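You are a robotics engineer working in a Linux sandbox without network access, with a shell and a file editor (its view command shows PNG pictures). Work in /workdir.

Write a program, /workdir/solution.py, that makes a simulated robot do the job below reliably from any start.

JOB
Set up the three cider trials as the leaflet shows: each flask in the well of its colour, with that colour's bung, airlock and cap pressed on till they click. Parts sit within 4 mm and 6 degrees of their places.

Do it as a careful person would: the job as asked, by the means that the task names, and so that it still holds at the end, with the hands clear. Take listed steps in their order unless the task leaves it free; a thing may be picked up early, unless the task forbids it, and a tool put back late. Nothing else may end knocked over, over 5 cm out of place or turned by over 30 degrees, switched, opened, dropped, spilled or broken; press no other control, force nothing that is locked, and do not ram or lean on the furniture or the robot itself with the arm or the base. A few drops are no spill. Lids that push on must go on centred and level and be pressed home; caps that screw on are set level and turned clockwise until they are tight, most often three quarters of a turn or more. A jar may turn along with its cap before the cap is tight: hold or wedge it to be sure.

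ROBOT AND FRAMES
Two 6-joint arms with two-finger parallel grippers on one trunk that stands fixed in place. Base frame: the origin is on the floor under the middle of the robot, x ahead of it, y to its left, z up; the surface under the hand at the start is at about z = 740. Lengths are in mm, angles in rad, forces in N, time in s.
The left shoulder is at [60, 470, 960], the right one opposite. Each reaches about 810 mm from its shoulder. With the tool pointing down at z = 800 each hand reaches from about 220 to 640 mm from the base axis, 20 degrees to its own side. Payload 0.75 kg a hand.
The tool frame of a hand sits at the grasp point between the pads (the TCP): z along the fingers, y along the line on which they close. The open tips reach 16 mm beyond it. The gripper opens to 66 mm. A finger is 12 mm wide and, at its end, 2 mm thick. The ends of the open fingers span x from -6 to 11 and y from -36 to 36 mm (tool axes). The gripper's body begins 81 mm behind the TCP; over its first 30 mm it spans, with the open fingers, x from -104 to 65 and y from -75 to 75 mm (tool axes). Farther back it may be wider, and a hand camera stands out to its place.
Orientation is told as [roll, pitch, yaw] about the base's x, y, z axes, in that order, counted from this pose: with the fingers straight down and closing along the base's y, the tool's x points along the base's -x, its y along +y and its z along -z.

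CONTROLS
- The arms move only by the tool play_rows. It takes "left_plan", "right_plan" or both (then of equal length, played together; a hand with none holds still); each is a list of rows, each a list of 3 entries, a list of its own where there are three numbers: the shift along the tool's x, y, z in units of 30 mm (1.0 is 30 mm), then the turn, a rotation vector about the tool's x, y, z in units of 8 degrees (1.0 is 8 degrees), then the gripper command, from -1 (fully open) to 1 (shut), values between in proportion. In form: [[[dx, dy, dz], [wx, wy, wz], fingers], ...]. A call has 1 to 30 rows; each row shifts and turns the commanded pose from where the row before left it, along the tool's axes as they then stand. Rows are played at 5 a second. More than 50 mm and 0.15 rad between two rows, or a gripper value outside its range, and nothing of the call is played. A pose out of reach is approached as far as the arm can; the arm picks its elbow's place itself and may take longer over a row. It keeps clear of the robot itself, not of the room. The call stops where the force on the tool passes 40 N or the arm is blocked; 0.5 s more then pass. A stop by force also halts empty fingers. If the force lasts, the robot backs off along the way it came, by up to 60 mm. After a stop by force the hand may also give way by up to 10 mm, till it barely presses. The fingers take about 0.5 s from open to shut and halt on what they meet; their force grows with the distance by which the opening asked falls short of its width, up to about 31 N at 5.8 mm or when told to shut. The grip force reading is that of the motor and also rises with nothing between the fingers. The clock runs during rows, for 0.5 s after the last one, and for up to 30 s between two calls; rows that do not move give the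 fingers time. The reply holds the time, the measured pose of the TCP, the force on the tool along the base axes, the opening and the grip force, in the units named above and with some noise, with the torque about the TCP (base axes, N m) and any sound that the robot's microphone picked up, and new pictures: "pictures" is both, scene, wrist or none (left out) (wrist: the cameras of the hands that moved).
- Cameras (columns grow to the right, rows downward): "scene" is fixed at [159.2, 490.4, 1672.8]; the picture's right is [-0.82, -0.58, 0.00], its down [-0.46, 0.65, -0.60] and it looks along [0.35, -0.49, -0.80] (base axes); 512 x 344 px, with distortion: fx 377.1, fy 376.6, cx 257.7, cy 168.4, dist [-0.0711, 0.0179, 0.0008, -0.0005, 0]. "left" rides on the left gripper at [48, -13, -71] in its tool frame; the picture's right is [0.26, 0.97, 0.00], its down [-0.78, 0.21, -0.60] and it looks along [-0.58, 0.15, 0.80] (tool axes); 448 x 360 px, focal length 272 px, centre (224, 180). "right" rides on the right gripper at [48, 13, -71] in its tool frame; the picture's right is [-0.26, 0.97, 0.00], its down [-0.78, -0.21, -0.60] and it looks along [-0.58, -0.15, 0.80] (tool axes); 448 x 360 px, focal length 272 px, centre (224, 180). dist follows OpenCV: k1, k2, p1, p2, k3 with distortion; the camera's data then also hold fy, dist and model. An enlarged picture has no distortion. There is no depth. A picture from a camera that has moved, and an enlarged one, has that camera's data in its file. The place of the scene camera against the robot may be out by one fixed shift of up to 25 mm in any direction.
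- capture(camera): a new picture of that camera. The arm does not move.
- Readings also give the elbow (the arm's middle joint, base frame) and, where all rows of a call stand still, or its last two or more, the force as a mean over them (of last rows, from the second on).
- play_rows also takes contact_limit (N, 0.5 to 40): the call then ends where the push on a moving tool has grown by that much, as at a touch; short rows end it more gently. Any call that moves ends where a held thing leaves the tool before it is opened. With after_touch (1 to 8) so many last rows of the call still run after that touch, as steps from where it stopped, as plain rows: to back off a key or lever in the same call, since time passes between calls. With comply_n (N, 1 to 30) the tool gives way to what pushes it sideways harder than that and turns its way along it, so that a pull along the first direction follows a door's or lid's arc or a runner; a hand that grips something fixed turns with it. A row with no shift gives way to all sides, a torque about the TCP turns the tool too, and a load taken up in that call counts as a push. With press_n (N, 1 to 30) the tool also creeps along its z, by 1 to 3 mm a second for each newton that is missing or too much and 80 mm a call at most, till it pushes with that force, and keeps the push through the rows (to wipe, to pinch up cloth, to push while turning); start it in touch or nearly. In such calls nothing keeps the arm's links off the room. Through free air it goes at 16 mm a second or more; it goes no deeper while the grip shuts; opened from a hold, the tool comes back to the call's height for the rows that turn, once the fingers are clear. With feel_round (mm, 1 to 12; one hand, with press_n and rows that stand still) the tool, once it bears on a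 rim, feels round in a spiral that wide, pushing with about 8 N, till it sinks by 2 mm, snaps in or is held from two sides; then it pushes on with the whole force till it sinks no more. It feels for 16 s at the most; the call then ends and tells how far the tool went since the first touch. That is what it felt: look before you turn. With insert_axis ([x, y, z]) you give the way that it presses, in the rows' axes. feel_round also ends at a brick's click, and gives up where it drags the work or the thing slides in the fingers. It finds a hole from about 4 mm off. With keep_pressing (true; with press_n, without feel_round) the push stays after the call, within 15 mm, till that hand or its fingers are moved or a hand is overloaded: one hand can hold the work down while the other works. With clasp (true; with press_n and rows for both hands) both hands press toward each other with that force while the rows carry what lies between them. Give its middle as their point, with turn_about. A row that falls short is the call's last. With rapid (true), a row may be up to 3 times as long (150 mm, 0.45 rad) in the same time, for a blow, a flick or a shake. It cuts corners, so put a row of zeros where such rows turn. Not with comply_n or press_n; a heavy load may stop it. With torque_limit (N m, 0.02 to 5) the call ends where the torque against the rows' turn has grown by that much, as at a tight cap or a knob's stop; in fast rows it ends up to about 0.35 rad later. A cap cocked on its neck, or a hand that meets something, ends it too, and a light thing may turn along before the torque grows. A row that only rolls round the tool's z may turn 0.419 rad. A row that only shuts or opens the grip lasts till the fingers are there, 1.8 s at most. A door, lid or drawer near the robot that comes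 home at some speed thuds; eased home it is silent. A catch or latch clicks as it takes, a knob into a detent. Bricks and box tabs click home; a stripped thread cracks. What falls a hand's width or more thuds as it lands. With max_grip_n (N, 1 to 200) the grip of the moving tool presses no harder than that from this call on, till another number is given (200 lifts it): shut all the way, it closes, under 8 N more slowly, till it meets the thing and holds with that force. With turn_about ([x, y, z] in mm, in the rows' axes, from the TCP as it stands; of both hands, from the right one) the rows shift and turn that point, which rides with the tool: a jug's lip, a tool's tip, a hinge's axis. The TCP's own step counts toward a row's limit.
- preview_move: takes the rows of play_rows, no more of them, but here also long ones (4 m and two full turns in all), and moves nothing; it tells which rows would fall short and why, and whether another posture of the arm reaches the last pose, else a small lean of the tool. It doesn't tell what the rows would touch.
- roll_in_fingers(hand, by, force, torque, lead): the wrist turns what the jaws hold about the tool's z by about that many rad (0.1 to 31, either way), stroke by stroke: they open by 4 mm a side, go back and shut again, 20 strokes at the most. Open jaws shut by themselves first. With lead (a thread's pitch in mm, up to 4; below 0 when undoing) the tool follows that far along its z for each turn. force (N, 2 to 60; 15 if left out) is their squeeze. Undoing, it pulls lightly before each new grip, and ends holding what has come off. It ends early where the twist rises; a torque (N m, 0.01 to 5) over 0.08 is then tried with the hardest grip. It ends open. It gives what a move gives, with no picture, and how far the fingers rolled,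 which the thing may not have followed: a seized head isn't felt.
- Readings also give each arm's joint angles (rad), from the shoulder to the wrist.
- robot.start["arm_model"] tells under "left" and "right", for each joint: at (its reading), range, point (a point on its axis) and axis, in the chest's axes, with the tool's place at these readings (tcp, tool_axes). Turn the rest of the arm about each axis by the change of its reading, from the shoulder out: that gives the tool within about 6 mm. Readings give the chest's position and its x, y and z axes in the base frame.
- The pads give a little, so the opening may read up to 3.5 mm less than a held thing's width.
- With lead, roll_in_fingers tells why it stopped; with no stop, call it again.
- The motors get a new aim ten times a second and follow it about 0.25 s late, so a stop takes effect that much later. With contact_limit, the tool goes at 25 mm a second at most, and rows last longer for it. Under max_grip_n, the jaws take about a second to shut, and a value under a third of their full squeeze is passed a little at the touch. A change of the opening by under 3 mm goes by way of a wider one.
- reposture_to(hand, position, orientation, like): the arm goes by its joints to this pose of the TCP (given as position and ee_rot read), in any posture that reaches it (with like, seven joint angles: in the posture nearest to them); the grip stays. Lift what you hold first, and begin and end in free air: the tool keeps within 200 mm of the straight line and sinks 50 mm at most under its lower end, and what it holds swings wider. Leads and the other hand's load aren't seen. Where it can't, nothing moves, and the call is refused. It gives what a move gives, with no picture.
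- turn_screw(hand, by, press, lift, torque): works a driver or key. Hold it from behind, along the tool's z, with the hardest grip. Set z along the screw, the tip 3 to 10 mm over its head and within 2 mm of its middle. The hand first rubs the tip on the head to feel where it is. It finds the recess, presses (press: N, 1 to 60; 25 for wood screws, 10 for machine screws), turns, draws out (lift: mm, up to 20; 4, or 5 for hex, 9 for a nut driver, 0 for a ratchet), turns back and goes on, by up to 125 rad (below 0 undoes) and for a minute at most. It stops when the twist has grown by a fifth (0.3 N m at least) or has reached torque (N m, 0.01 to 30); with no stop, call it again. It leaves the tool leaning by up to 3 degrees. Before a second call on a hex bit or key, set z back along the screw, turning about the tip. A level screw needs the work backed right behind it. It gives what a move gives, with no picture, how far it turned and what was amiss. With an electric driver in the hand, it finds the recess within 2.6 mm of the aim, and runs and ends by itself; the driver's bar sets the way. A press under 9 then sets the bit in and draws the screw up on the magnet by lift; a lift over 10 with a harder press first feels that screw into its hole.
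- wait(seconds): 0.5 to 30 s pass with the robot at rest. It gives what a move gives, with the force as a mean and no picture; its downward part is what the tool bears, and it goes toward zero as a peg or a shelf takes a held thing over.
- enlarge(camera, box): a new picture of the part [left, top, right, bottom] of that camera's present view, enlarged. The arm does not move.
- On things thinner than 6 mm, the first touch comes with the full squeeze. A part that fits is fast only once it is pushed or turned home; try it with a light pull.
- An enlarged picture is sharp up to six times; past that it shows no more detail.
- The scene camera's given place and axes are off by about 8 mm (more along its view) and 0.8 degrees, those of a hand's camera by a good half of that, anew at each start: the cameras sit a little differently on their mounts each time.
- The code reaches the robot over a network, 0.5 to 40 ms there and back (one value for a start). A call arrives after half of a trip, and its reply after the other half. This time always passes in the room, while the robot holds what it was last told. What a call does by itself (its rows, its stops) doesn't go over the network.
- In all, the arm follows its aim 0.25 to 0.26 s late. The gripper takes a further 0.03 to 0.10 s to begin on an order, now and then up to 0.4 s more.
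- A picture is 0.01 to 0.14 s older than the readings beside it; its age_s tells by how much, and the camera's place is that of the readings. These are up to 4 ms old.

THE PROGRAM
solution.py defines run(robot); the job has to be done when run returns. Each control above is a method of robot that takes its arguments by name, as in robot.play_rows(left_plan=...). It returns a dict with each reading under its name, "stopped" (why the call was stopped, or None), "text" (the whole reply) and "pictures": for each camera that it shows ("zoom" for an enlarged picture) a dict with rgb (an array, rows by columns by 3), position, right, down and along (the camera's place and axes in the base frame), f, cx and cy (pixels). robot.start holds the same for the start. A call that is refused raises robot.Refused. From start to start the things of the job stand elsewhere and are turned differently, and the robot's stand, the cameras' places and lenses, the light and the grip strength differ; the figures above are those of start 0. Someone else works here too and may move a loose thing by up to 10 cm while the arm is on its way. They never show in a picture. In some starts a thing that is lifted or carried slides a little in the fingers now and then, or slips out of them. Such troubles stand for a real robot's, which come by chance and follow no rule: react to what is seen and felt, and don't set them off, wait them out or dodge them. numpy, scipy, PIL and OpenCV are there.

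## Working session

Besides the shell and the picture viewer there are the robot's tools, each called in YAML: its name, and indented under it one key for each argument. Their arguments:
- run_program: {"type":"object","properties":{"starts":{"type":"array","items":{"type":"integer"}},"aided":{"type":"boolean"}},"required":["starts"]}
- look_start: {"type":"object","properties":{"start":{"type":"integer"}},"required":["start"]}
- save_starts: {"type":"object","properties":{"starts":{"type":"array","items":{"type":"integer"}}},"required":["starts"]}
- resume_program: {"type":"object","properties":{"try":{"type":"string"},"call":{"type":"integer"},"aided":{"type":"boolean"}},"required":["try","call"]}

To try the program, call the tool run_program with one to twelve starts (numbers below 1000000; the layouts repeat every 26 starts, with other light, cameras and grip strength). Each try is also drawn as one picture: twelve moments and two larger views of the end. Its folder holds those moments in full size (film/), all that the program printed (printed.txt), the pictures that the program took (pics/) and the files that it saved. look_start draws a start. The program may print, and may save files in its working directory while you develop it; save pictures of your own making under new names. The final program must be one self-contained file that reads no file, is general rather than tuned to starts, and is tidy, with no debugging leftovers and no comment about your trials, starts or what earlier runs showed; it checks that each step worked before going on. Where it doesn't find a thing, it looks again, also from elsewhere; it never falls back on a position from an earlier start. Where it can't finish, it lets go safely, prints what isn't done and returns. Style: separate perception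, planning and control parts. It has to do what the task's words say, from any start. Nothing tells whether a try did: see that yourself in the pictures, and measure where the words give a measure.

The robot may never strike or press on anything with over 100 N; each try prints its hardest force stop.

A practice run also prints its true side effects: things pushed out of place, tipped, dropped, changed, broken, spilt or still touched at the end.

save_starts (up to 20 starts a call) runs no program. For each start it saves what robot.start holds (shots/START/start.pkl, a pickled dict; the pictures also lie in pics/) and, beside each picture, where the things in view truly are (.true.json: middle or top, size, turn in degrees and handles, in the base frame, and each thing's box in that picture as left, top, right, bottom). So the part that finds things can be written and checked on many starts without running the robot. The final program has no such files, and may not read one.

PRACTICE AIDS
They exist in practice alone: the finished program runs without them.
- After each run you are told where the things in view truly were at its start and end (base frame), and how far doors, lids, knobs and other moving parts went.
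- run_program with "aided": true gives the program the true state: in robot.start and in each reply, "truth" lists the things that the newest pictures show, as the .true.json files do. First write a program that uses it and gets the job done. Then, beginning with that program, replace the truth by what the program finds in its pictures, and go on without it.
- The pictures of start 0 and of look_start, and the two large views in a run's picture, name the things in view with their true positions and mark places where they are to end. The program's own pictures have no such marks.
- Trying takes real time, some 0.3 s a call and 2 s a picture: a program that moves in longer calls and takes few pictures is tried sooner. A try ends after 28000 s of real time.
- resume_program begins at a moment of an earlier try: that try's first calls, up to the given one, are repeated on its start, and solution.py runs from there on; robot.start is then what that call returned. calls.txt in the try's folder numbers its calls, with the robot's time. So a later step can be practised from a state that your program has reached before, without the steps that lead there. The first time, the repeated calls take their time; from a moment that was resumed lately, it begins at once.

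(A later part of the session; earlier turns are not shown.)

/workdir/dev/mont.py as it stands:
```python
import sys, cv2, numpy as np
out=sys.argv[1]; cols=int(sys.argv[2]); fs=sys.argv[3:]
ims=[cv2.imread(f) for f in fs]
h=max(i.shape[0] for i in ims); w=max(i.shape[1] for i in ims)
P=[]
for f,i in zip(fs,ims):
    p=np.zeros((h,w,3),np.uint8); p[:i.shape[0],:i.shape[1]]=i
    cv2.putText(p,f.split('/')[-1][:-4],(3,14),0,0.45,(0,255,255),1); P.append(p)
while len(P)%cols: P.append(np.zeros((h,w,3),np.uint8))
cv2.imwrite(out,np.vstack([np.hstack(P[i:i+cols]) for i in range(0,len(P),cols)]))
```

run_program:
  starts: [0,2,3,5,8,9,12,13,16,17,20,23]
  aided: true

```text
start 0: the program ran to its end; ended at 42 s after 30 calls; force stops 0; side effects: none; picture: runs/007_start0/film.png
truly, at the start (base frame, mm): sweet cider flask middle [560.0, -334.0, 805.0], turned -138.0 degrees; sharp cider flask middle [594.0, -478.0, 805.0], turned -139.0 degrees; bitter cider flask middle [342.0, -168.0, 805.0], turned 104.0 degrees; red bung middle [450.0, 134.0, 754.0], turned 35.0 degrees; red airlock middle [630.0, -28.0, 756.0], turned -24.0 degrees; red cap middle [445.0, 226.0, 748.0], turned -126.0 degrees; green bung middle [520.0, 319.0, 754.0], turned 145.0 degrees; green airlock middle [531.0, 203.0, 756.0], turned 92.0 degrees; green cap middle [608.0, 412.0, 748.0], turned 125.0 degrees; blue bung middle [436.0, -121.0, 754.0], turned -50.0 degrees; blue airlock middle [313.0, 217.0, 756.0], turned 124.0 degrees; blue cap middle [659.0, 92.0, 748.0], turned 81.0 degrees; airlock stand middle [645.0, 235.0, 750.0], turned -90.0 degrees
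truly, at the end (base frame, mm): sweet cider flask middle [560.0, -334.0, 805.0], turned -138.0 degrees; sharp cider flask middle [594.0, -478.0, 805.0], turned -139.0 degrees; bitter cider flask middle [342.0, -168.0, 805.0], turned 104.0 degrees; red bung middle [450.0, 134.0, 754.0], turned 35.0 degrees; red airlock middle [630.0, -28.0, 756.0], turned -24.0 degrees; red cap middle [445.0, 226.0, 748.0], turned -126.0 degrees; green bung middle [520.0, 319.0, 754.0], turned 145.0 degrees; green airlock middle [531.0, 203.0, 756.0], turned 92.0 degrees; green cap middle [608.0, 412.0, 748.0], turned 125.0 degrees; blue bung middle [436.0, -121.0, 754.0], turned -50.0 degrees; blue airlock middle [313.0, 217.0, 756.0], turned 124.0 degrees; blue cap middle [659.0, 92.0, 748.0], turned 81.0 degrees
left (290, 540, 1060, -13, -15) [ -3.47 -12.11  12.4    5.19   0.86  -2.26]
left (410, 540, 1000, -19, -15) [ 5.64  2.09  1.76  0.98 -2.98  1.56]
left (410, 360, 1060, 13, -15) [ 0.92  4.86 -2.12 -2.71  1.73 -1.53]
left (530, 120, 1000, -37, 15) [-4.92 -5.16  3.58  1.22  1.38 -4.69]
left (370, 120, 1060, 12, -15) [-1.58 -0.28  2.53  3.91 -3.75  3.62]
left (290, 0, 1000, -4, -15) [-0.72 -1.55 10.41 -8.38 -8.9   0.24]
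left (370, 240, 1060, -37, -15) [ -4.27   6.06 -11.85   3.44   5.96   2.07]
right (290, 540, 1060, -13, -15) [  6.32 -10.73   9.75  -4.57   0.25   8.86]
right (410, 540, 1000, -19, -15) [  1.24  11.39 -12.02  -6.81  13.11  -2.57]
right (410, 360, 1060, 13, -15) [-5.58  6.33 -6.03 -0.8  -1.92 -7.46]
right (530, 120, 1000, -37, 15) [  1.02   6.33 -16.21  -5.92   6.61  -3.32]
right (370, 120, 1060, 12, -15) [  2.49  -2.09   0.16  -5.48 -12.14  -4.38]
right (290, 0, 1000, -4, -15) [  2.99  16.39 -38.77   8.37  26.26  11.71]
right (370, 240, 1060, -37, -15) [  3.12  -3.97  17.84   0.83 -15.67   6.94]

start 2: the program ran to its end; ended at 41 s after 30 calls; force stops 0; side effects: none; picture: runs/007_start2/film.png
truly, at the start (base frame, mm): sweet cider flask middle [611.0, -418.0, 805.0], turned -111.0 degrees; sharp cider flask middle [453.0, -497.0, 805.0], turned 85.0 degrees; bitter cider flask middle [590.0, -212.0, 805.0], turned 69.0 degrees; red bung middle [494.0, 375.0, 754.0], turned -76.0 degrees; red airlock middle [616.0, 33.0, 756.0], turned -3.0 degrees; red cap middle [536.0, 318.0, 748.0], turned 177.0 degrees; green bung middle [396.0, 301.0, 754.0], turned -103.0 degrees; green airlock middle [502.0, 131.0, 756.0], turned -119.0 degrees; green cap middle [282.0, -15.0, 748.0], turned 177.0 degrees; blue bung middle [381.0, -16.0, 754.0], turned -138.0 degrees; blue airlock middle [614.0, -100.0, 756.0], turned 27.0 degrees; blue cap middle [378.0, -169.0, 748.0], turned -91.0 degrees; cider trial leaflet middle [800.0, -45.0, 873.0], turned -95.0 degrees; airlock stand middle [595.0, 185.0, 750.0], turned -90.0 degrees
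truly, at the end (base frame, mm): sweet cider flask middle [611.0, -418.0, 805.0], turned -111.0 degrees; sharp cider flask middle [453.0, -497.0, 805.0], turned 85.0 degrees; bitter cider flask middle [590.0, -212.0, 805.0], turned 69.0 degrees; red bung middle [494.0, 375.0, 754.0], turned -76.0 degrees; red airlock middle [616.0, 33.0, 756.0], turned -3.0 degrees; red cap middle [536.0, 318.0, 748.0], turned 177.0 degrees; green bung middle [396.0, 301.0, 754.0], turned -103.0 degrees; green airlock middle [502.0, 131.0, 756.0], turned -119.0 degrees; green cap middle [282.0, -15.0, 748.0], turned 177.0 degrees; blue bung middle [381.0, -16.0, 754.0], turned -138.0 degrees; blue airlock middle [614.0, -100.0, 756.0], turned 27.0 degrees; blue cap middle [378.0, -169.0, 748.0], turned -91.0 degrees
left (290, 540, 1060, -13, -15) [-12.67 -10.99   6.48   3.82  -1.34 -10.93]
left (410, 540, 1000, -19, -15) [8.28 1.59 5.42 2.9  2.97 3.83]
left (410, 360, 1060, 13, -15) [-3.15  0.56 -1.41  5.84  1.77  3.09]
left (530, 120, 1000, -37, 15) [-2.9  -8.99  2.7  -0.08  6.09  0.31]
left (370, 120, 1060, 12, -15) [-1.49  9.26 -6.74 -2.89 -3.    3.35]
left (290, 0, 1000, -4, -15) [  1.32  -9.49   9.19   1.12 -11.25  -1.07]
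left (370, 240, 1060, -37, -15) [ -5.15   2.36 -11.07   3.24  12.89   1.17]
right (290, 540, 1060, -13, -15) [  1.34 -10.62  10.64  -4.84  -0.92   0.25]
right (410, 540, 1000, -19, -15) [ 2.42  5.96 -2.09 -4.38  4.26  6.02]
right (410, 360, 1060, 13, -15) [ 0.81 10.12 -4.74 -3.99 -2.05 -4.62]
right (530, 120, 1000, -37, 15) [ 0.41  0.61 -5.43  5.25  4.65 -1.44]
right (370, 120, 1060, 12, -15) [ 0.16  0.46  0.09 -5.32 -5.48 -3.19]
right (290, 0, 1000, -4, -15) [ -1.97   6.03 -16.01   5.26   9.23   2.05]
right (370, 240, 1060, -37, -15) [ 5.23 -5.44  6.62  1.91 -6.97  7.38]

start 3: the program ran to its end; ended at 41 s after 30 calls; force stops 0; side effects: none; picture: runs/007_start3/film.png
truly, at the start (base frame, mm): sweet cider flask middle [430.0, -224.0, 805.0], turned -102.0 degrees; sharp cider flask middle [570.0, -335.0, 805.0], turned -142.0 degrees; bitter cider flask middle [549.0, -156.0, 805.0], turned 26.0 degrees; red bung middle [314.0, 177.0, 754.0], turned 159.0 degrees; red airlock middle [315.0, 383.0, 756.0], turned 101.0 degrees; red cap middle [432.0, 571.0, 748.0], turned -124.0 degrees; green bung middle [752.0, 340.0, 754.0], turned -101.0 degrees; green airlock middle [617.0, 89.0, 756.0], turned 67.0 degrees; green cap middle [295.0, 281.0, 748.0], turned -60.0 degrees; blue bung middle [380.0, 463.0, 754.0], turned -92.0 degrees; blue airlock middle [501.0, 376.0, 756.0], turned 165.0 degrees; blue cap middle [340.0, 104.0, 748.0], turned 166.0 degrees; airlock stand middle [595.0, 385.0, 750.0], turned -90.0 degrees
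truly, at the end (base frame, mm): sweet cider flask middle [430.0, -224.0, 805.0], turned -102.0 degrees; sharp cider flask middle [570.0, -335.0, 805.0], turned -142.0 degrees; bitter cider flask middle [549.0, -156.0, 805.0], turned 26.0 degrees; red bung middle [314.0, 177.0, 754.0], turned 159.0 degrees; red airlock middle [315.0, 383.0, 756.0], turned 101.0 degrees; red cap middle [432.0, 571.0, 748.0], turned -124.0 degrees; green bung middle [752.0, 340.0, 754.0], turned -101.0 degrees; green airlock middle [617.0, 89.0, 756.0], turned 67.0 degrees; green cap middle [295.0, 281.0, 748.0], turned -60.0 degrees; blue bung middle [380.0, 463.0, 754.0], turned -92.0 degrees; blue airlock middle [501.0, 376.0, 756.0], turned 165.0 degrees; blue cap middle [340.0, 104.0, 748.0], turned 166.0 degrees
left (290, 540, 1060, -13, -15) [ -7.27 -10.1    5.27  -0.85  -1.16  -4.64]
left (410, 540, 1000, -19, -15) [10.41 -5.95  2.03  4.84 -0.52  9.23]
left (410, 360, 1060, 13, -15) [ 1.08  6.41 -2.06 -4.2   2.75  5.18]
left (530, 120, 1000, -37, 15) [ -2.38  14.9  -37.29  -2.43  26.2   -1.87]
left (370, 120, 1060, 12, -15) [  1.3    3.23  18.9    2.91 -25.19   7.36]
left (290, 0, 1000, -4, -15) [  0.28 -28.52  67.43  -3.04 -24.22   5.85]
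left (370, 240, 1060, -37, -15) [-4.36  2.58 -7.08  3.93  4.67  0.21]
right (290, 540, 1060, -13, -15) [ 6.56 -8.01  4.02 -5.7   6.03  1.75]
right (410, 540, 1000, -19, -15) [-0.71  9.74 -8.46 -3.31  8.46  4.68]
right (410, 360, 1060, 13, -15) [ -4.68  10.99  -4.15  -2.21 -10.06  -9.64]
right (530, 120, 1000, -37, 15) [-1.24  2.14 -6.53 -1.41  8.17 -2.21]
right (370, 120, 1060, 12, -15) [ -3.5   -4.75  11.82   2.07 -14.37  -9.46]
right (290, 0, 1000, -4, -15) [  2.23 -15.06  30.09   5.59  -7.46   6.57]
right (370, 240, 1060, -37, -15) [  5.23   7.81 -10.07  -0.75   4.46   4.58]

start 5: the program ran to its end; ended at 42 s after 30 calls; force stops 0; side effects: none; picture: runs/007_start5/film.png
truly, at the start (base frame, mm): sweet cider flask middle [463.0, -381.0, 805.0], turned 67.0 degrees; sharp cider flask middle [629.0, -411.0, 805.0], turned -160.0 degrees; bitter cider flask middle [590.0, -198.0, 805.0], turned -146.0 degrees; red bung middle [514.0, 130.0, 754.0], turned -106.0 degrees; red airlock middle [608.0, 42.0, 756.0], turned -65.0 degrees; red cap middle [241.0, -60.0, 748.0], turned 26.0 degrees; green bung middle [635.0, 314.0, 754.0], turned -108.0 degrees; green airlock middle [446.0, 107.0, 756.0], turned 21.0 degrees; green cap middle [612.0, -88.0, 748.0], turned 23.0 degrees; blue bung middle [382.0, 226.0, 754.0], turned -79.0 degrees; blue airlock middle [465.0, 210.0, 756.0], turned -175.0 degrees; blue cap middle [672.0, 179.0, 748.0], turned -177.0 degrees; airlock stand middle [595.0, 185.0, 750.0], turned -90.0 degrees; cider trial leaflet middle [791.0, -93.0, 873.0], turned -95.0 degrees
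truly, at the end (base frame, mm): sweet cider flask middle [463.0, -381.0, 805.0], turned 67.0 degrees; sharp cider flask middle [629.0, -411.0, 805.0], turned -160.0 degrees; bitter cider flask middle [590.0, -198.0, 805.0], turned -146.0 degrees; red bung middle [514.0, 130.0, 754.0], turned -106.0 degrees; red airlock middle [608.0, 42.0, 756.0], turned -65.0 degrees; red cap middle [241.0, -60.0, 748.0], turned 26.0 degrees; green bung middle [635.0, 314.0, 754.0], turned -108.0 degrees; green airlock middle [446.0, 107.0, 756.0], turned 21.0 degrees; green cap middle [612.0, -88.0, 748.0], turned 23.0 degrees; blue bung middle [382.0, 226.0, 754.0], turned -79.0 degrees; blue airlock middle [465.0, 210.0, 756.0], turned -175.0 degrees; blue cap middle [672.0, 179.0, 748.0], turned -177.0 degrees
left (290, 540, 1060, -13, -15) [-4.85 -2.94  7.85  0.93 -5.13 -3.97]
left (410, 540, 1000, -19, -15) [ 1.92 -1.25  9.47  3.16  2.74 -0.5 ]
left (410, 360, 1060, 13, -15) [-1.19  1.73 -3.34  1.37  4.8   2.78]
left (530, 120, 1000, -37, 15) [ -4.97 -18.95  27.13   8.04 -11.39  -4.72]
left (370, 120, 1060, 12, -15) [  5.68  18.67 -31.31  -1.76   7.86   7.44]
left (290, 0, 1000, -4, -15) [ -0.78   6.48 -18.4   -5.42  13.14  -7.12]
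left (370, 240, 1060, -37, -15) [ -7.75  -6.5    7.17  -2.59  -6.46 -10.03]
right (290, 540, 1060, -13, -15) [ 0.04 -0.57  2.62 -9.22 -3.9  -1.61]
right (410, 540, 1000, -19, -15) [-0.01  9.95 -8.02  2.86 13.07  1.03]
right (410, 360, 1060, 13, -15) [-1.55  6.34  0.11 -1.42 -8.95 -0.57]
right (530, 120, 1000, -37, 15) [-0.24  2.41 -8.68  3.13  8.09 -0.82]
right (370, 120, 1060, 12, -15) [-1.39 -6.45  6.47 -2.49 -7.29 -8.45]
right (290, 0, 1000, -4, -15) [ 3.56  4.37 -2.9   3.74 -1.24  7.23]
right (370, 240, 1060, -37, -15) [  2.92 -14.99  16.17  -3.98  -4.99   3.27]

start 8: the program ran to its end; ended at 41 s after 30 calls; force stops 0; side effects: none; picture: runs/007_start8/film.png
truly, at the start (base frame, mm): sweet cider flask middle [408.0, -212.0, 805.0], turned 17.0 degrees; sharp cider flask middle [379.0, -49.0, 805.0], turned -144.0 degrees; bitter cider flask middle [659.0, 42.0, 805.0], turned -177.0 degrees; red bung middle [391.0, 399.0, 754.0], turned 87.0 degrees; red airlock middle [534.0, 497.0, 756.0], turned -31.0 degrees; red cap middle [597.0, 616.0, 748.0], turned 119.0 degrees; green bung middle [617.0, 184.0, 754.0], turned -109.0 degrees; green airlock middle [289.0, 434.0, 756.0], turned -168.0 degrees; green cap middle [420.0, 184.0, 748.0], turned 112.0 degrees; blue bung middle [713.0, 219.0, 754.0], turned -86.0 degrees; blue airlock middle [743.0, 498.0, 756.0], turned 56.0 degrees; blue cap middle [511.0, 398.0, 748.0], turned -91.0 degrees
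truly, at the end (base frame, mm): sweet cider flask middle [408.0, -212.0, 805.0], turned 17.0 degrees; bitter cider flask middle [659.0, 42.0, 805.0], turned -177.0 degrees; red bung middle [391.0, 399.0, 754.0], turned 87.0 degrees; red airlock middle [534.0, 497.0, 756.0], turned -31.0 degrees; red cap middle [597.0, 616.0, 748.0], turned 119.0 degrees; green bung middle [617.0, 184.0, 754.0], turned -109.0 degrees; green airlock middle [289.0, 434.0, 756.0], turned -168.0 degrees; green cap middle [420.0, 184.0, 748.0], turned 112.0 degrees; blue bung middle [713.0, 219.0, 754.0], turned -86.0 degrees; blue airlock middle [743.0, 498.0, 756.0], turned 56.0 degrees; blue cap middle [511.0, 398.0, 748.0], turned -91.0 degrees
left (290, 540, 1060, -13, -15) [-0.87 -5.64  1.89 -0.35 -1.37 -4.27]
left (410, 540, 1000, -19, -15) [ 0.99  2.52  4.62  3.88 -0.99 -1.22]
left (410, 360, 1060, 13, -15) [-2.02  0.34 -0.9  -2.76  5.04  1.99]
left (530, 120, 1000, -37, 15) [ 2.18 -1.16 -4.72  0.79 -1.33  4.14]
left (370, 120, 1060, 12, -15) [-0.87 -7.7   9.59  2.64 -9.21  0.91]
left (290, 0, 1000, -4, -15) [ -3.94 -23.72  38.74  -3.25 -11.68   3.23]
left (370, 240, 1060, -37, -15) [-7.59  4.13 -4.01  3.35  0.05  1.7 ]
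right (290, 540, 1060, -13, -15) [  8.95  -9.36  15.95  -3.92 -10.38   6.61]
right (410, 540, 1000, -19, -15) [-1.02 13.72 -1.42  0.88  7.36 -0.76]
right (410, 360, 1060, 13, -15) [-0.89  4.2   8.68  1.98 -2.48 -3.7 ]
right (530, 120, 1000, -37, 15) [-1.15 -0.5  -7.8  -5.2   8.08  1.25]
right (370, 120, 1060, 12, -15) [ -0.96  -5.21   3.55  -3.41 -13.72  -3.2 ]
right (290, 0, 1000, -4, -15) [  1.57   4.24 -13.64   5.72   7.83   9.37]
right (370, 240, 1060, -37, -15) [ -4.04  -7.39  13.31   3.15 -14.68  -3.14]

start 9: the program ran to its end; ended at 41 s after 30 calls; force stops 0; side effects: none; picture: runs/007_start9/film.png
truly, at the start (base frame, mm): sweet cider flask middle [480.0, -355.0, 805.0], turned 90.0 degrees; sharp cider flask middle [674.0, -284.0, 805.0], turned -146.0 degrees; bitter cider flask middle [304.0, -97.0, 805.0], turned 132.0 degrees; red bung middle [589.0, 141.0, 754.0], turned -23.0 degrees; red airlock middle [584.0, 30.0, 756.0], turned -41.0 degrees; red cap middle [507.0, 325.0, 748.0], turned 140.0 degrees; green bung middle [393.0, 434.0, 754.0], turned 56.0 degrees; green airlock middle [392.0, 101.0, 756.0], turned 47.0 degrees; green cap middle [350.0, 23.0, 748.0], turned -70.0 degrees; blue bung middle [347.0, 281.0, 754.0], turned 53.0 degrees; blue airlock middle [640.0, 25.0, 756.0], turned -14.0 degrees; blue cap middle [569.0, 69.0, 748.0], turned 89.0 degrees
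truly, at the end (base frame, mm): sweet cider flask middle [480.0, -355.0, 805.0], turned 90.0 degrees; sharp cider flask middle [674.0, -284.0, 805.0], turned -146.0 degrees; red bung middle [589.0, 141.0, 754.0], turned -23.0 degrees; red airlock middle [584.0, 30.0, 756.0], turned -41.0 degrees; red cap middle [507.0, 325.0, 748.0], turned 140.0 degrees; green bung middle [393.0, 434.0, 754.0], turned 56.0 degrees; green airlock middle [392.0, 101.0, 756.0], turned 47.0 degrees; blue bung middle [347.0, 281.0, 754.0], turned 53.0 degrees; blue airlock middle [640.0, 25.0, 756.0], turned -14.0 degrees; blue cap middle [569.0, 69.0, 748.0], turned 89.0 degrees
left (290, 540, 1060, -13, -15) [-8.19 -6.8   4.51  1.5  -0.34 -9.21]
left (410, 540, 1000, -19, -15) [ 7.58  2.37  2.75 -4.15 -1.69  5.91]
left (410, 360, 1060, 13, -15) [-3.   -3.41 10.9   2.86 -4.75  3.42]
left (530, 120, 1000, -37, 15) [ -2.81   2.86 -17.71   2.84  11.61   3.91]
left (370, 120, 1060, 12, -15) [-0.8   2.08 -5.2   2.48 -3.84  9.54]
left (290, 0, 1000, -4, -15) [ -6.15  20.34 -46.84  -2.77  25.84 -14.4 ]
left (370, 240, 1060, -37, -15) [-11.5   -0.22  30.16   0.03 -19.72 -10.9 ]
right (290, 540, 1060, -13, -15) [  4.44 -10.81   5.18  -7.33   8.05   4.02]
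right (410, 540, 1000, -19, -15) [-5.65  6.81 -6.21  0.35  2.03 -1.88]
right (410, 360, 1060, 13, -15) [ 8.63  4.26 -0.16 -2.62 -4.81  3.43]
right (530, 120, 1000, -37, 15) [  1.03   4.83 -11.7   -0.23  10.67   0.82]
right (370, 120, 1060, 12, -15) [ -1.32   1.52  -4.39  -1.16  -7.95 -13.13]
right (290, 0, 1000, -4, -15) [  1.85  13.89 -28.5    6.7   16.15  15.98]
right (370, 240, 1060, -37, -15) [  9.26  -6.32  19.96  -2.25 -13.41   9.98]

start 12: the program ran to its end; ended at 39 s after 30 calls; force stops 0; side effects: none; picture: runs/007_start12/film.png
truly, at the start (base frame, mm): sweet cider flask middle [435.0, -357.0, 805.0], turned -139.0 degrees; sharp cider flask middle [523.0, -619.0, 805.0], turned 50.0 degrees; bitter cider flask middle [602.0, -405.0, 805.0], turned -6.0 degrees; red bung middle [451.0, 103.0, 754.0], turned -44.0 degrees; red airlock middle [743.0, 238.0, 756.0], turned 156.0 degrees; red cap middle [474.0, 235.0, 748.0], turned -96.0 degrees; green bung middle [546.0, 186.0, 754.0], turned 116.0 degrees; green airlock middle [626.0, 10.0, 756.0], turned -137.0 degrees; green cap middle [328.0, 89.0, 748.0], turned -178.0 degrees; blue bung middle [365.0, -78.0, 754.0], turned -56.0 degrees; blue airlock middle [544.0, 24.0, 784.0], turned 173.0 degrees; blue cap middle [432.0, -104.0, 748.0], turned -27.0 degrees
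truly, at the end (base frame, mm): sweet cider flask middle [435.0, -357.0, 805.0], turned -139.0 degrees; sharp cider flask middle [523.0, -619.0, 805.0], turned 50.0 degrees; bitter cider flask middle [602.0, -405.0, 805.0], turned -6.0 degrees; red bung middle [451.0, 103.0, 754.0], turned -44.0 degrees; red airlock middle [743.0, 238.0, 756.0], turned 156.0 degrees; red cap middle [474.0, 235.0, 748.0], turned -96.0 degrees; green bung middle [546.0, 186.0, 754.0], turned 116.0 degrees; green airlock middle [626.0, 10.0, 756.0], turned -137.0 degrees; green cap middle [328.0, 89.0, 748.0], turned -178.0 degrees; blue bung middle [365.0, -78.0, 754.0], turned -56.0 degrees; blue airlock middle [544.0, 24.0, 784.0], turned 173.0 degrees; blue cap middle [432.0, -104.0, 748.0], turned -27.0 degrees
left (290, 540, 1060, -13, -15) [ 2.98 -3.06  3.79  1.73 -0.21  5.17]
left (410, 540, 1000, -19, -15) [ 0.67  5.46 -4.17  2.49  3.28 -2.85]
left (410, 360, 1060, 13, -15) [ 1.9   4.73 -2.27  0.8   3.79  6.09]
left (530, 120, 1000, -37, 15) [ 0.28 -7.77  8.11  0.9  -3.55 -3.49]
left (370, 120, 1060, 12, -15) [-0.14  5.69 -6.52  0.25 -2.18  2.13]
left (290, 0, 1000, -4, -15) [  1.27  10.05 -24.51   0.86  17.95  -1.32]
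left (370, 240, 1060, -37, -15) [ -2.64   3.18  10.41  -2.22 -13.38  -1.12]
right (290, 540, 1060, -13, -15) [ 9.22 -4.14  5.32 -3.22 -2.43  5.42]
right (410, 540, 1000, -19, -15) [-8.2   3.32  6.91 -0.15 -4.46 -1.31]
right (410, 360, 1060, 13, -15) [  3.7    9.51 -10.56  -2.57   5.98   1.18]
right (530, 120, 1000, -37, 15) [  0.04  12.94 -40.25  -1.39  20.1   -1.91]
right (370, 120, 1060, 12, -15) [ 1.39 12.32 -7.87  0.76 -5.71 -1.7 ]
right (290, 0, 1000, -4, -15) [ -0.19 -23.13  43.42   2.44 -20.15  -5.76]
right (370, 240, 1060, -37, -15) [ 1.05  0.62 -5.57 -0.02  1.15 -0.18]

start 13: the program ran to its end; ended at 41 s after 30 calls; force stops 0; side effects: none; picture: runs/007_start13/film.png
truly, at the start (base frame, mm): sweet cider flask middle [413.0, -323.0, 805.0], turned 39.0 degrees; sharp cider flask middle [451.0, -552.0, 805.0], turned 89.0 degrees; bitter cider flask middle [556.0, -499.0, 805.0], turned -76.0 degrees; red bung middle [533.0, 110.0, 754.0], turned 128.0 degrees; red airlock middle [327.0, 72.0, 756.0], turned -146.0 degrees; red cap middle [476.0, 277.0, 748.0], turned 37.0 degrees; green bung middle [652.0, -138.0, 754.0], turned 64.0 degrees; green airlock middle [622.0, 242.0, 756.0], turned -48.0 degrees; green cap middle [417.0, -186.0, 748.0], turned -118.0 degrees; blue bung middle [449.0, 59.0, 754.0], turned -179.0 degrees; blue airlock middle [400.0, -44.0, 756.0], turned 71.0 degrees; blue cap middle [347.0, -133.0, 748.0], turned 168.0 degrees
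truly, at the end (base frame, mm): sweet cider flask middle [413.0, -323.0, 805.0], turned 39.0 degrees; sharp cider flask middle [451.0, -552.0, 805.0], turned 89.0 degrees; bitter cider flask middle [556.0, -499.0, 805.0], turned -76.0 degrees; red bung middle [533.0, 110.0, 754.0], turned 128.0 degrees; red airlock middle [327.0, 72.0, 756.0], turned -146.0 degrees; red cap middle [476.0, 277.0, 748.0], turned 37.0 degrees; green bung middle [652.0, -138.0, 754.0], turned 64.0 degrees; green airlock middle [622.0, 242.0, 756.0], turned -48.0 degrees; green cap middle [417.0, -186.0, 748.0], turned -118.0 degrees; blue bung middle [449.0, 59.0, 754.0], turned -179.0 degrees; blue cap middle [347.0, -133.0, 748.0], turned 168.0 degrees
left (290, 540, 1060, -13, -15) [-8.78 -7.18 12.53  0.75 -7.68 -8.82]
left (410, 540, 1000, -19, -15) [3.99 1.54 7.89 3.69 2.4  3.31]
left (410, 360, 1060, 13, -15) [-1.08 -1.16  2.13 -1.71 -0.49  2.39]
left (530, 120, 1000, -37, 15) [-1.15  1.02 -7.85  2.    6.62 -0.18]
left (370, 120, 1060, 12, -15) [ 0.09 -7.53  4.38  0.81 -8.47 -1.78]
left (290, 0, 1000, -4, -15) [ -1.77   3.99 -13.37  -0.3    2.54  -3.63]
left (370, 240, 1060, -37, -15) [-1.74 -6.98  2.36  7.48 -2.24  2.88]
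right (290, 540, 1060, -13, -15) [ 3.73 -4.81  9.96 -1.67 -5.72  0.84]
right (410, 540, 1000, -19, -15) [-1.41  5.34  1.3  -3.1   3.23 -1.12]
right (410, 360, 1060, 13, -15) [-6.9   9.96 -3.85  0.44 -2.77 -4.26]
right (530, 120, 1000, -37, 15) [  6.15  10.38 -19.86  -3.56  16.27   6.15]
right (370, 120, 1060, 12, -15) [ -0.11  -7.91  17.61  -4.53 -16.65 -13.82]
right (290, 0, 1000, -4, -15) [ -0.37  14.85 -34.78   4.24  26.02   7.26]
right (370, 240, 1060, -37, -15) [  8.57  -6.71  27.19   4.42 -20.28  13.3 ]

start 16: the program ran to its end; ended at 42 s after 30 calls; force stops 0; side effects: none; picture: runs/007_start16/film.png
truly, at the start (base frame, mm): sweet cider flask middle [304.0, -305.0, 805.0], turned 58.0 degrees; sharp cider flask middle [665.0, -594.0, 805.0], turned 86.0 degrees; bitter cider flask middle [410.0, -510.0, 805.0], turned 0.0 degrees; red bung middle [455.0, 233.0, 754.0], turned 163.0 degrees; red airlock middle [694.0, 100.0, 756.0], turned -22.0 degrees; red cap middle [380.0, -42.0, 748.0], turned 118.0 degrees; green bung middle [529.0, -13.0, 754.0], turned 28.0 degrees; green airlock middle [382.0, 59.0, 756.0], turned -12.0 degrees; green cap middle [320.0, -139.0, 748.0], turned -176.0 degrees; blue bung middle [294.0, 98.0, 754.0], turned 104.0 degrees; blue airlock middle [596.0, -56.0, 756.0], turned 152.0 degrees; blue cap middle [577.0, -193.0, 748.0], turned -97.0 degrees; airlock stand middle [595.0, 85.0, 750.0], turned -90.0 degrees; cider trial leaflet middle [716.0, -263.0, 873.0], turned -90.0 degrees
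truly, at the end (base frame, mm): sweet cider flask middle [304.0, -305.0, 805.0], turned 58.0 degrees; sharp cider flask middle [665.0, -594.0, 805.0], turned 86.0 degrees; bitter cider flask middle [410.0, -510.0, 805.0], turned 0.0 degrees; red bung middle [455.0, 233.0, 754.0], turned 163.0 degrees; red airlock middle [694.0, 100.0, 756.0], turned -22.0 degrees; red cap middle [380.0, -42.0, 748.0], turned 118.0 degrees; green bung middle [529.0, -13.0, 754.0], turned 28.0 degrees; green airlock middle [382.0, 59.0, 756.0], turned -12.0 degrees; green cap middle [320.0, -139.0, 748.0], turned -176.0 degrees; blue bung middle [294.0, 98.0, 754.0], turned 104.0 degrees; blue airlock middle [596.0, -56.0, 756.0], turned 152.0 degrees; blue cap middle [577.0, -193.0, 748.0], turned -97.0 degrees
left (290, 540, 1060, -13, -15) [-5.21 -9.62 11.51  3.29 -5.4  -1.61]
left (410, 540, 1000, -19, -15) [ 4.74 -2.31  6.64  3.86  2.93  0.8 ]
left (410, 360, 1060, 13, -15) [ -2.02  14.98 -14.8    2.53   4.74  -1.36]
left (530, 120, 1000, -37, 15) [ 0.35 -4.31 10.8   0.89 -8.7  -3.42]
left (370, 120, 1060, 12, -15) [  1.16  10.42 -18.13   3.56   4.77   6.  ]
left (290, 0, 1000, -4, -15) [  2.1   13.03 -32.72  -8.67  14.75 -11.14]
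left (370, 240, 1060, -37, -15) [ -8.88 -17.88  28.25   5.29  -5.17  -5.71]
right (290, 540, 1060, -13, -15) [  2.47 -12.05   5.99  -6.56   4.39   0.31]
right (410, 540, 1000, -19, -15) [-1.69  6.01 -0.12  0.04  4.4   2.55]
right (410, 360, 1060, 13, -15) [ 1.66  1.14  5.66  1.75 -4.13  1.36]
right (530, 120, 1000, -37, 15) [ -0.63   8.15 -27.22  -2.23  13.86  -2.47]
right (370, 120, 1060, 12, -15) [ -2.83  -3.23  13.99  -4.94 -11.51  -8.08]
right (290, 0, 1000, -4, -15) [ -0.29 -14.72  29.06   2.53  -5.87  -2.61]
right (370, 240, 1060, -37, -15) [ 9.9   4.08 -7.13  0.76 -3.74  2.83]

start 17: the program ran to its end; ended at 41 s after 30 calls; force stops 0; side effects: none; picture: runs/007_start17/film.png
truly, at the start (base frame, mm): sweet cider flask middle [462.0, -233.0, 805.0], turned -174.0 degrees; sharp cider flask middle [349.0, 18.0, 805.0], turned -72.0 degrees; bitter cider flask middle [754.0, -203.0, 805.0], turned 58.0 degrees; red bung middle [765.0, 382.0, 754.0], turned -157.0 degrees; red airlock middle [491.0, 381.0, 756.0], turned 31.0 degrees; red cap middle [308.0, 523.0, 748.0], turned -132.0 degrees; green bung middle [289.0, 220.0, 754.0], turned 43.0 degrees; green airlock middle [606.0, 568.0, 756.0], turned -170.0 degrees; green cap middle [513.0, 514.0, 748.0], turned 48.0 degrees; blue bung middle [596.0, 144.0, 754.0], turned 111.0 degrees; blue airlock middle [402.0, 205.0, 756.0], turned -3.0 degrees; blue cap middle [365.0, 439.0, 748.0], turned -122.0 degrees; airlock stand middle [595.0, 385.0, 750.0], turned -90.0 degrees
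truly, at the end (base frame, mm): sweet cider flask middle [462.0, -233.0, 805.0], turned -174.0 degrees; sharp cider flask middle [349.0, 18.0, 805.0], turned -72.0 degrees; bitter cider flask middle [754.0, -203.0, 805.0], turned 58.0 degrees; red bung middle [765.0, 382.0, 754.0], turned -157.0 degrees; red airlock middle [491.0, 381.0, 756.0], turned 31.0 degrees; red cap middle [308.0, 523.0, 748.0], turned -132.0 degrees; green bung middle [289.0, 220.0, 754.0], turned 43.0 degrees; green airlock middle [606.0, 568.0, 756.0], turned -170.0 degrees; green cap middle [513.0, 514.0, 748.0], turned 48.0 degrees; blue bung middle [596.0, 144.0, 754.0], turned 111.0 degrees; blue airlock middle [402.0, 205.0, 756.0], turned -3.0 degrees; blue cap middle [365.0, 439.0, 748.0], turned -122.0 degrees
left (290, 540, 1060, -13, -15) [-6.34  0.8  -6.74 -0.28  4.12 -5.44]
left (410, 540, 1000, -19, -15) [ 2.94  5.55  9.7   0.92 -3.15  0.5 ]
left (410, 360, 1060, 13, -15) [-0.27  4.61  5.22  0.94 -5.81 -0.9 ]
left (530, 120, 1000, -37, 15) [-1.59 -0.84 -9.37  3.58  6.98  1.13]
left (370, 120, 1060, 12, -15) [ 4.04 -3.29 -1.56 -0.48 -2.61  8.94]
left (290, 0, 1000, -4, -15) [-4.42 -5.38  5.74 -2.12 -3.37 -6.74]
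left (370, 240, 1060, -37, -15) [-9.64 -5.58  5.15  0.61 -3.36 -8.9 ]
right (290, 540, 1060, -13, -15) [ 8.05 -4.3   5.32 -4.12 -1.54 10.84]
right (410, 540, 1000, -19, -15) [-2.49  6.56  4.38 -4.06 -1.52 -4.59]
right (410, 360, 1060, 13, -15) [-3.75  6.91 -5.28 -0.75  4.59 -5.84]
right (530, 120, 1000, -37, 15) [  2.71   3.15 -13.7   -0.65  10.35   2.49]
right (370, 120, 1060, 12, -15) [  1.36  -2.72  -3.17  -6.84 -13.32  -6.12]
right (290, 0, 1000, -4, -15) [ 2.94 -3.27  4.01  5.06 -2.47  1.48]
right (370, 240, 1060, -37, -15) [ 0.14  3.16 -6.41  0.15  4.46 -6.8 ]

start 20: the program ran to its end; ended at 40 s after 30 calls; force stops 0; side effects: none; picture: runs/007_start20/film.png
truly, at the start (base frame, mm): sweet cider flask middle [369.0, -165.0, 805.0], turned 41.0 degrees; sharp cider flask middle [448.0, -446.0, 805.0], turned 154.0 degrees; bitter cider flask middle [634.0, -317.0, 805.0], turned -171.0 degrees; red bung middle [565.0, 222.0, 754.0], turned 94.0 degrees; red airlock middle [682.0, 56.0, 756.0], turned -130.0 degrees; red cap middle [474.0, 358.0, 748.0], turned -109.0 degrees; green bung middle [405.0, 10.0, 754.0], turned 74.0 degrees; green airlock middle [328.0, 172.0, 756.0], turned -130.0 degrees; green cap middle [424.0, -60.0, 748.0], turned -77.0 degrees; blue bung middle [469.0, 204.0, 754.0], turned 143.0 degrees; blue airlock middle [654.0, 109.0, 756.0], turned 112.0 degrees; blue cap middle [435.0, 97.0, 748.0], turned 152.0 degrees; airlock stand middle [646.0, 245.0, 750.0], turned -90.0 degrees
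truly, at the end (base frame, mm): sweet cider flask middle [369.0, -165.0, 805.0], turned 41.0 degrees; sharp cider flask middle [448.0, -446.0, 805.0], turned 154.0 degrees; bitter cider flask middle [634.0, -317.0, 805.0], turned -171.0 degrees; red bung middle [565.0, 222.0, 754.0], turned 94.0 degrees; red airlock middle [682.0, 56.0, 756.0], turned -130.0 degrees; red cap middle [474.0, 358.0, 748.0], turned -109.0 degrees; green airlock middle [328.0, 172.0, 756.0], turned -130.0 degrees; blue bung middle [469.0, 204.0, 754.0], turned 143.0 degrees; blue airlock middle [654.0, 109.0, 756.0], turned 112.0 degrees; blue cap middle [435.0, 97.0, 748.0], turned 152.0 degrees
left (290, 540, 1060, -13, -15) [-1.22 -4.35  6.17  1.23 -4.39  0.89]
left (410, 540, 1000, -19, -15) [3.85 3.4  7.6  3.59 4.22 1.04]
left (410, 360, 1060, 13, -15) [-2.46  2.85 -4.41  4.93 -3.6   0.52]
left (530, 120, 1000, -37, 15) [-3.76 -0.5  -9.66  2.94 10.96 -3.78]
left (370, 120, 1060, 12, -15) [ -3.82  -9.02  13.18   6.41 -17.29   9.5 ]
left (290, 0, 1000, -4, -15) [ -4.7  -28.46  49.68  -4.9  -13.3   -0.58]
left (370, 240, 1060, -37, -15) [ -7.39   7.24 -14.11   0.96   2.07  -3.7 ]
right (290, 540, 1060, -13, -15) [ 10.02 -12.54   8.43  -4.47  -3.19   6.36]
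right (410, 540, 1000, -19, -15) [-6.54  1.63 -4.8  -4.52 12.31 -0.58]
right (410, 360, 1060, 13, -15) [-1.35  0.66 -1.73 -1.24 -5.98  0.54]
right (530, 120, 1000, -37, 15) [ 0.42 -0.68 -6.61 -5.77  4.03 -3.9 ]
right (370, 120, 1060, 12, -15) [  1.41 -10.9   18.02  -2.95 -14.39  -9.33]
right (290, 0, 1000, -4, -15) [  5.26 -18.68  33.35   4.15 -16.64   8.08]
right (370, 240, 1060, -37, -15) [ 8.91 -7.11 -1.61 -4.29  8.91  2.12]

start 23: the program ran to its end; ended at 42 s after 30 calls; force stops 0; side effects: none; picture: runs/007_start23/film.png
truly, at the start (base frame, mm): sweet cider flask middle [386.0, -253.0, 805.0], turned 99.0 degrees; sharp cider flask middle [550.0, -355.0, 805.0], turned 150.0 degrees; bitter cider flask middle [393.0, -136.0, 805.0], turned -165.0 degrees; red bung middle [284.0, 59.0, 754.0], turned -112.0 degrees; red airlock middle [375.0, 424.0, 756.0], turned -27.0 degrees; red cap middle [455.0, 248.0, 748.0], turned -136.0 degrees; green bung middle [524.0, 299.0, 754.0], turned -44.0 degrees; green airlock middle [635.0, -44.0, 756.0], turned -13.0 degrees; green cap middle [477.0, 431.0, 748.0], turned -154.0 degrees; blue bung middle [712.0, 273.0, 754.0], turned -171.0 degrees; blue airlock middle [223.0, 149.0, 756.0], turned 28.0 degrees; blue cap middle [370.0, -31.0, 748.0], turned -145.0 degrees
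truly, at the end (base frame, mm): sweet cider flask middle [386.0, -253.0, 805.0], turned 99.0 degrees; sharp cider flask middle [550.0, -355.0, 805.0], turned 150.0 degrees; bitter cider flask middle [393.0, -136.0, 805.0], turned -165.0 degrees; red bung middle [284.0, 59.0, 754.0], turned -112.0 degrees; red airlock middle [375.0, 424.0, 756.0], turned -27.0 degrees; red cap middle [455.0, 248.0, 748.0], turned -136.0 degrees; green bung middle [524.0, 299.0, 754.0], turned -44.0 degrees; green airlock middle [635.0, -44.0, 756.0], turned -13.0 degrees; green cap middle [477.0, 431.0, 748.0], turned -154.0 degrees; blue bung middle [712.0, 273.0, 754.0], turned -171.0 degrees; blue airlock middle [223.0, 149.0, 756.0], turned 28.0 degrees; blue cap middle [370.0, -31.0, 748.0], turned -145.0 degrees
left (290, 540, 1060, -13, -15) [ -8.75  -9.68   5.21  -0.83   0.7  -11.91]
left (410, 540, 1000, -19, -15) [4.21 2.37 6.21 2.25 0.62 6.43]
left (410, 360, 1060, 13, -15) [ 0.5  -6.59  6.88  3.12 -4.14  4.12]
left (530, 120, 1000, -37, 15) [ -2.08   7.73 -17.59   2.02  11.66  -3.98]
left (370, 120, 1060, 12, -15) [  1.39  -6.61  10.83   2.43 -12.04   6.42]
left (290, 0, 1000, -4, -15) [ -3.45 -17.57  29.72   0.73 -12.01   1.64]
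left (370, 240, 1060, -37, -15) [-1.72  4.51 -6.89  2.55  4.56  2.3 ]
right (290, 540, 1060, -13, -15) [  8.63 -12.64  16.37  -1.64  -4.24  12.19]
right (410, 540, 1000, -19, -15) [-0.77  5.83 -2.3  -2.79  0.91 -1.83]
right (410, 360, 1060, 13, -15) [-3.13  3.16  9.94  0.52 -3.09 -4.32]
right (530, 120, 1000, -37, 15) [  0.63  10.52 -31.19  -2.64  19.46   2.64]
right (370, 120, 1060, 12, -15) [ -1.63   0.93   8.83  -4.76 -12.62  -4.72]
right (290, 0, 1000, -4, -15) [-0.95 -1.3   2.19  4.92  3.46 -3.32]
right (370, 240, 1060, -37, -15) [ 6.29 -1.38  6.72 -2.56 -7.14  5.05]
```

```bash
cd /workdir; ls runs/007_start12/pics | head -40; python dev/mont.py dev/m.png 4 $(ls runs/007_start12/pics/*_left.png | tail -7) $(ls runs/007_start12/pics/*_right.png | tail -5)
```

```text
000_left.json
000_left.png
000_right.json
000_right.png
000_scene.json
000_scene.png
004_left.json
004_left.png
006_left.json
006_left.png
008_left.json
008_left.png
011_left.json
011_left.png
013_left.json
013_left.png
015_left.json
015_left.png
018_left.json
018_left.png
020_right.json
020_right.png
022_right.json
022_right.png
025_right.json
025_right.png
027_right.json
027_right.png
030_right.json
030_right.png
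032_right.json
032_right.png
034_right.json
034_right.png
```

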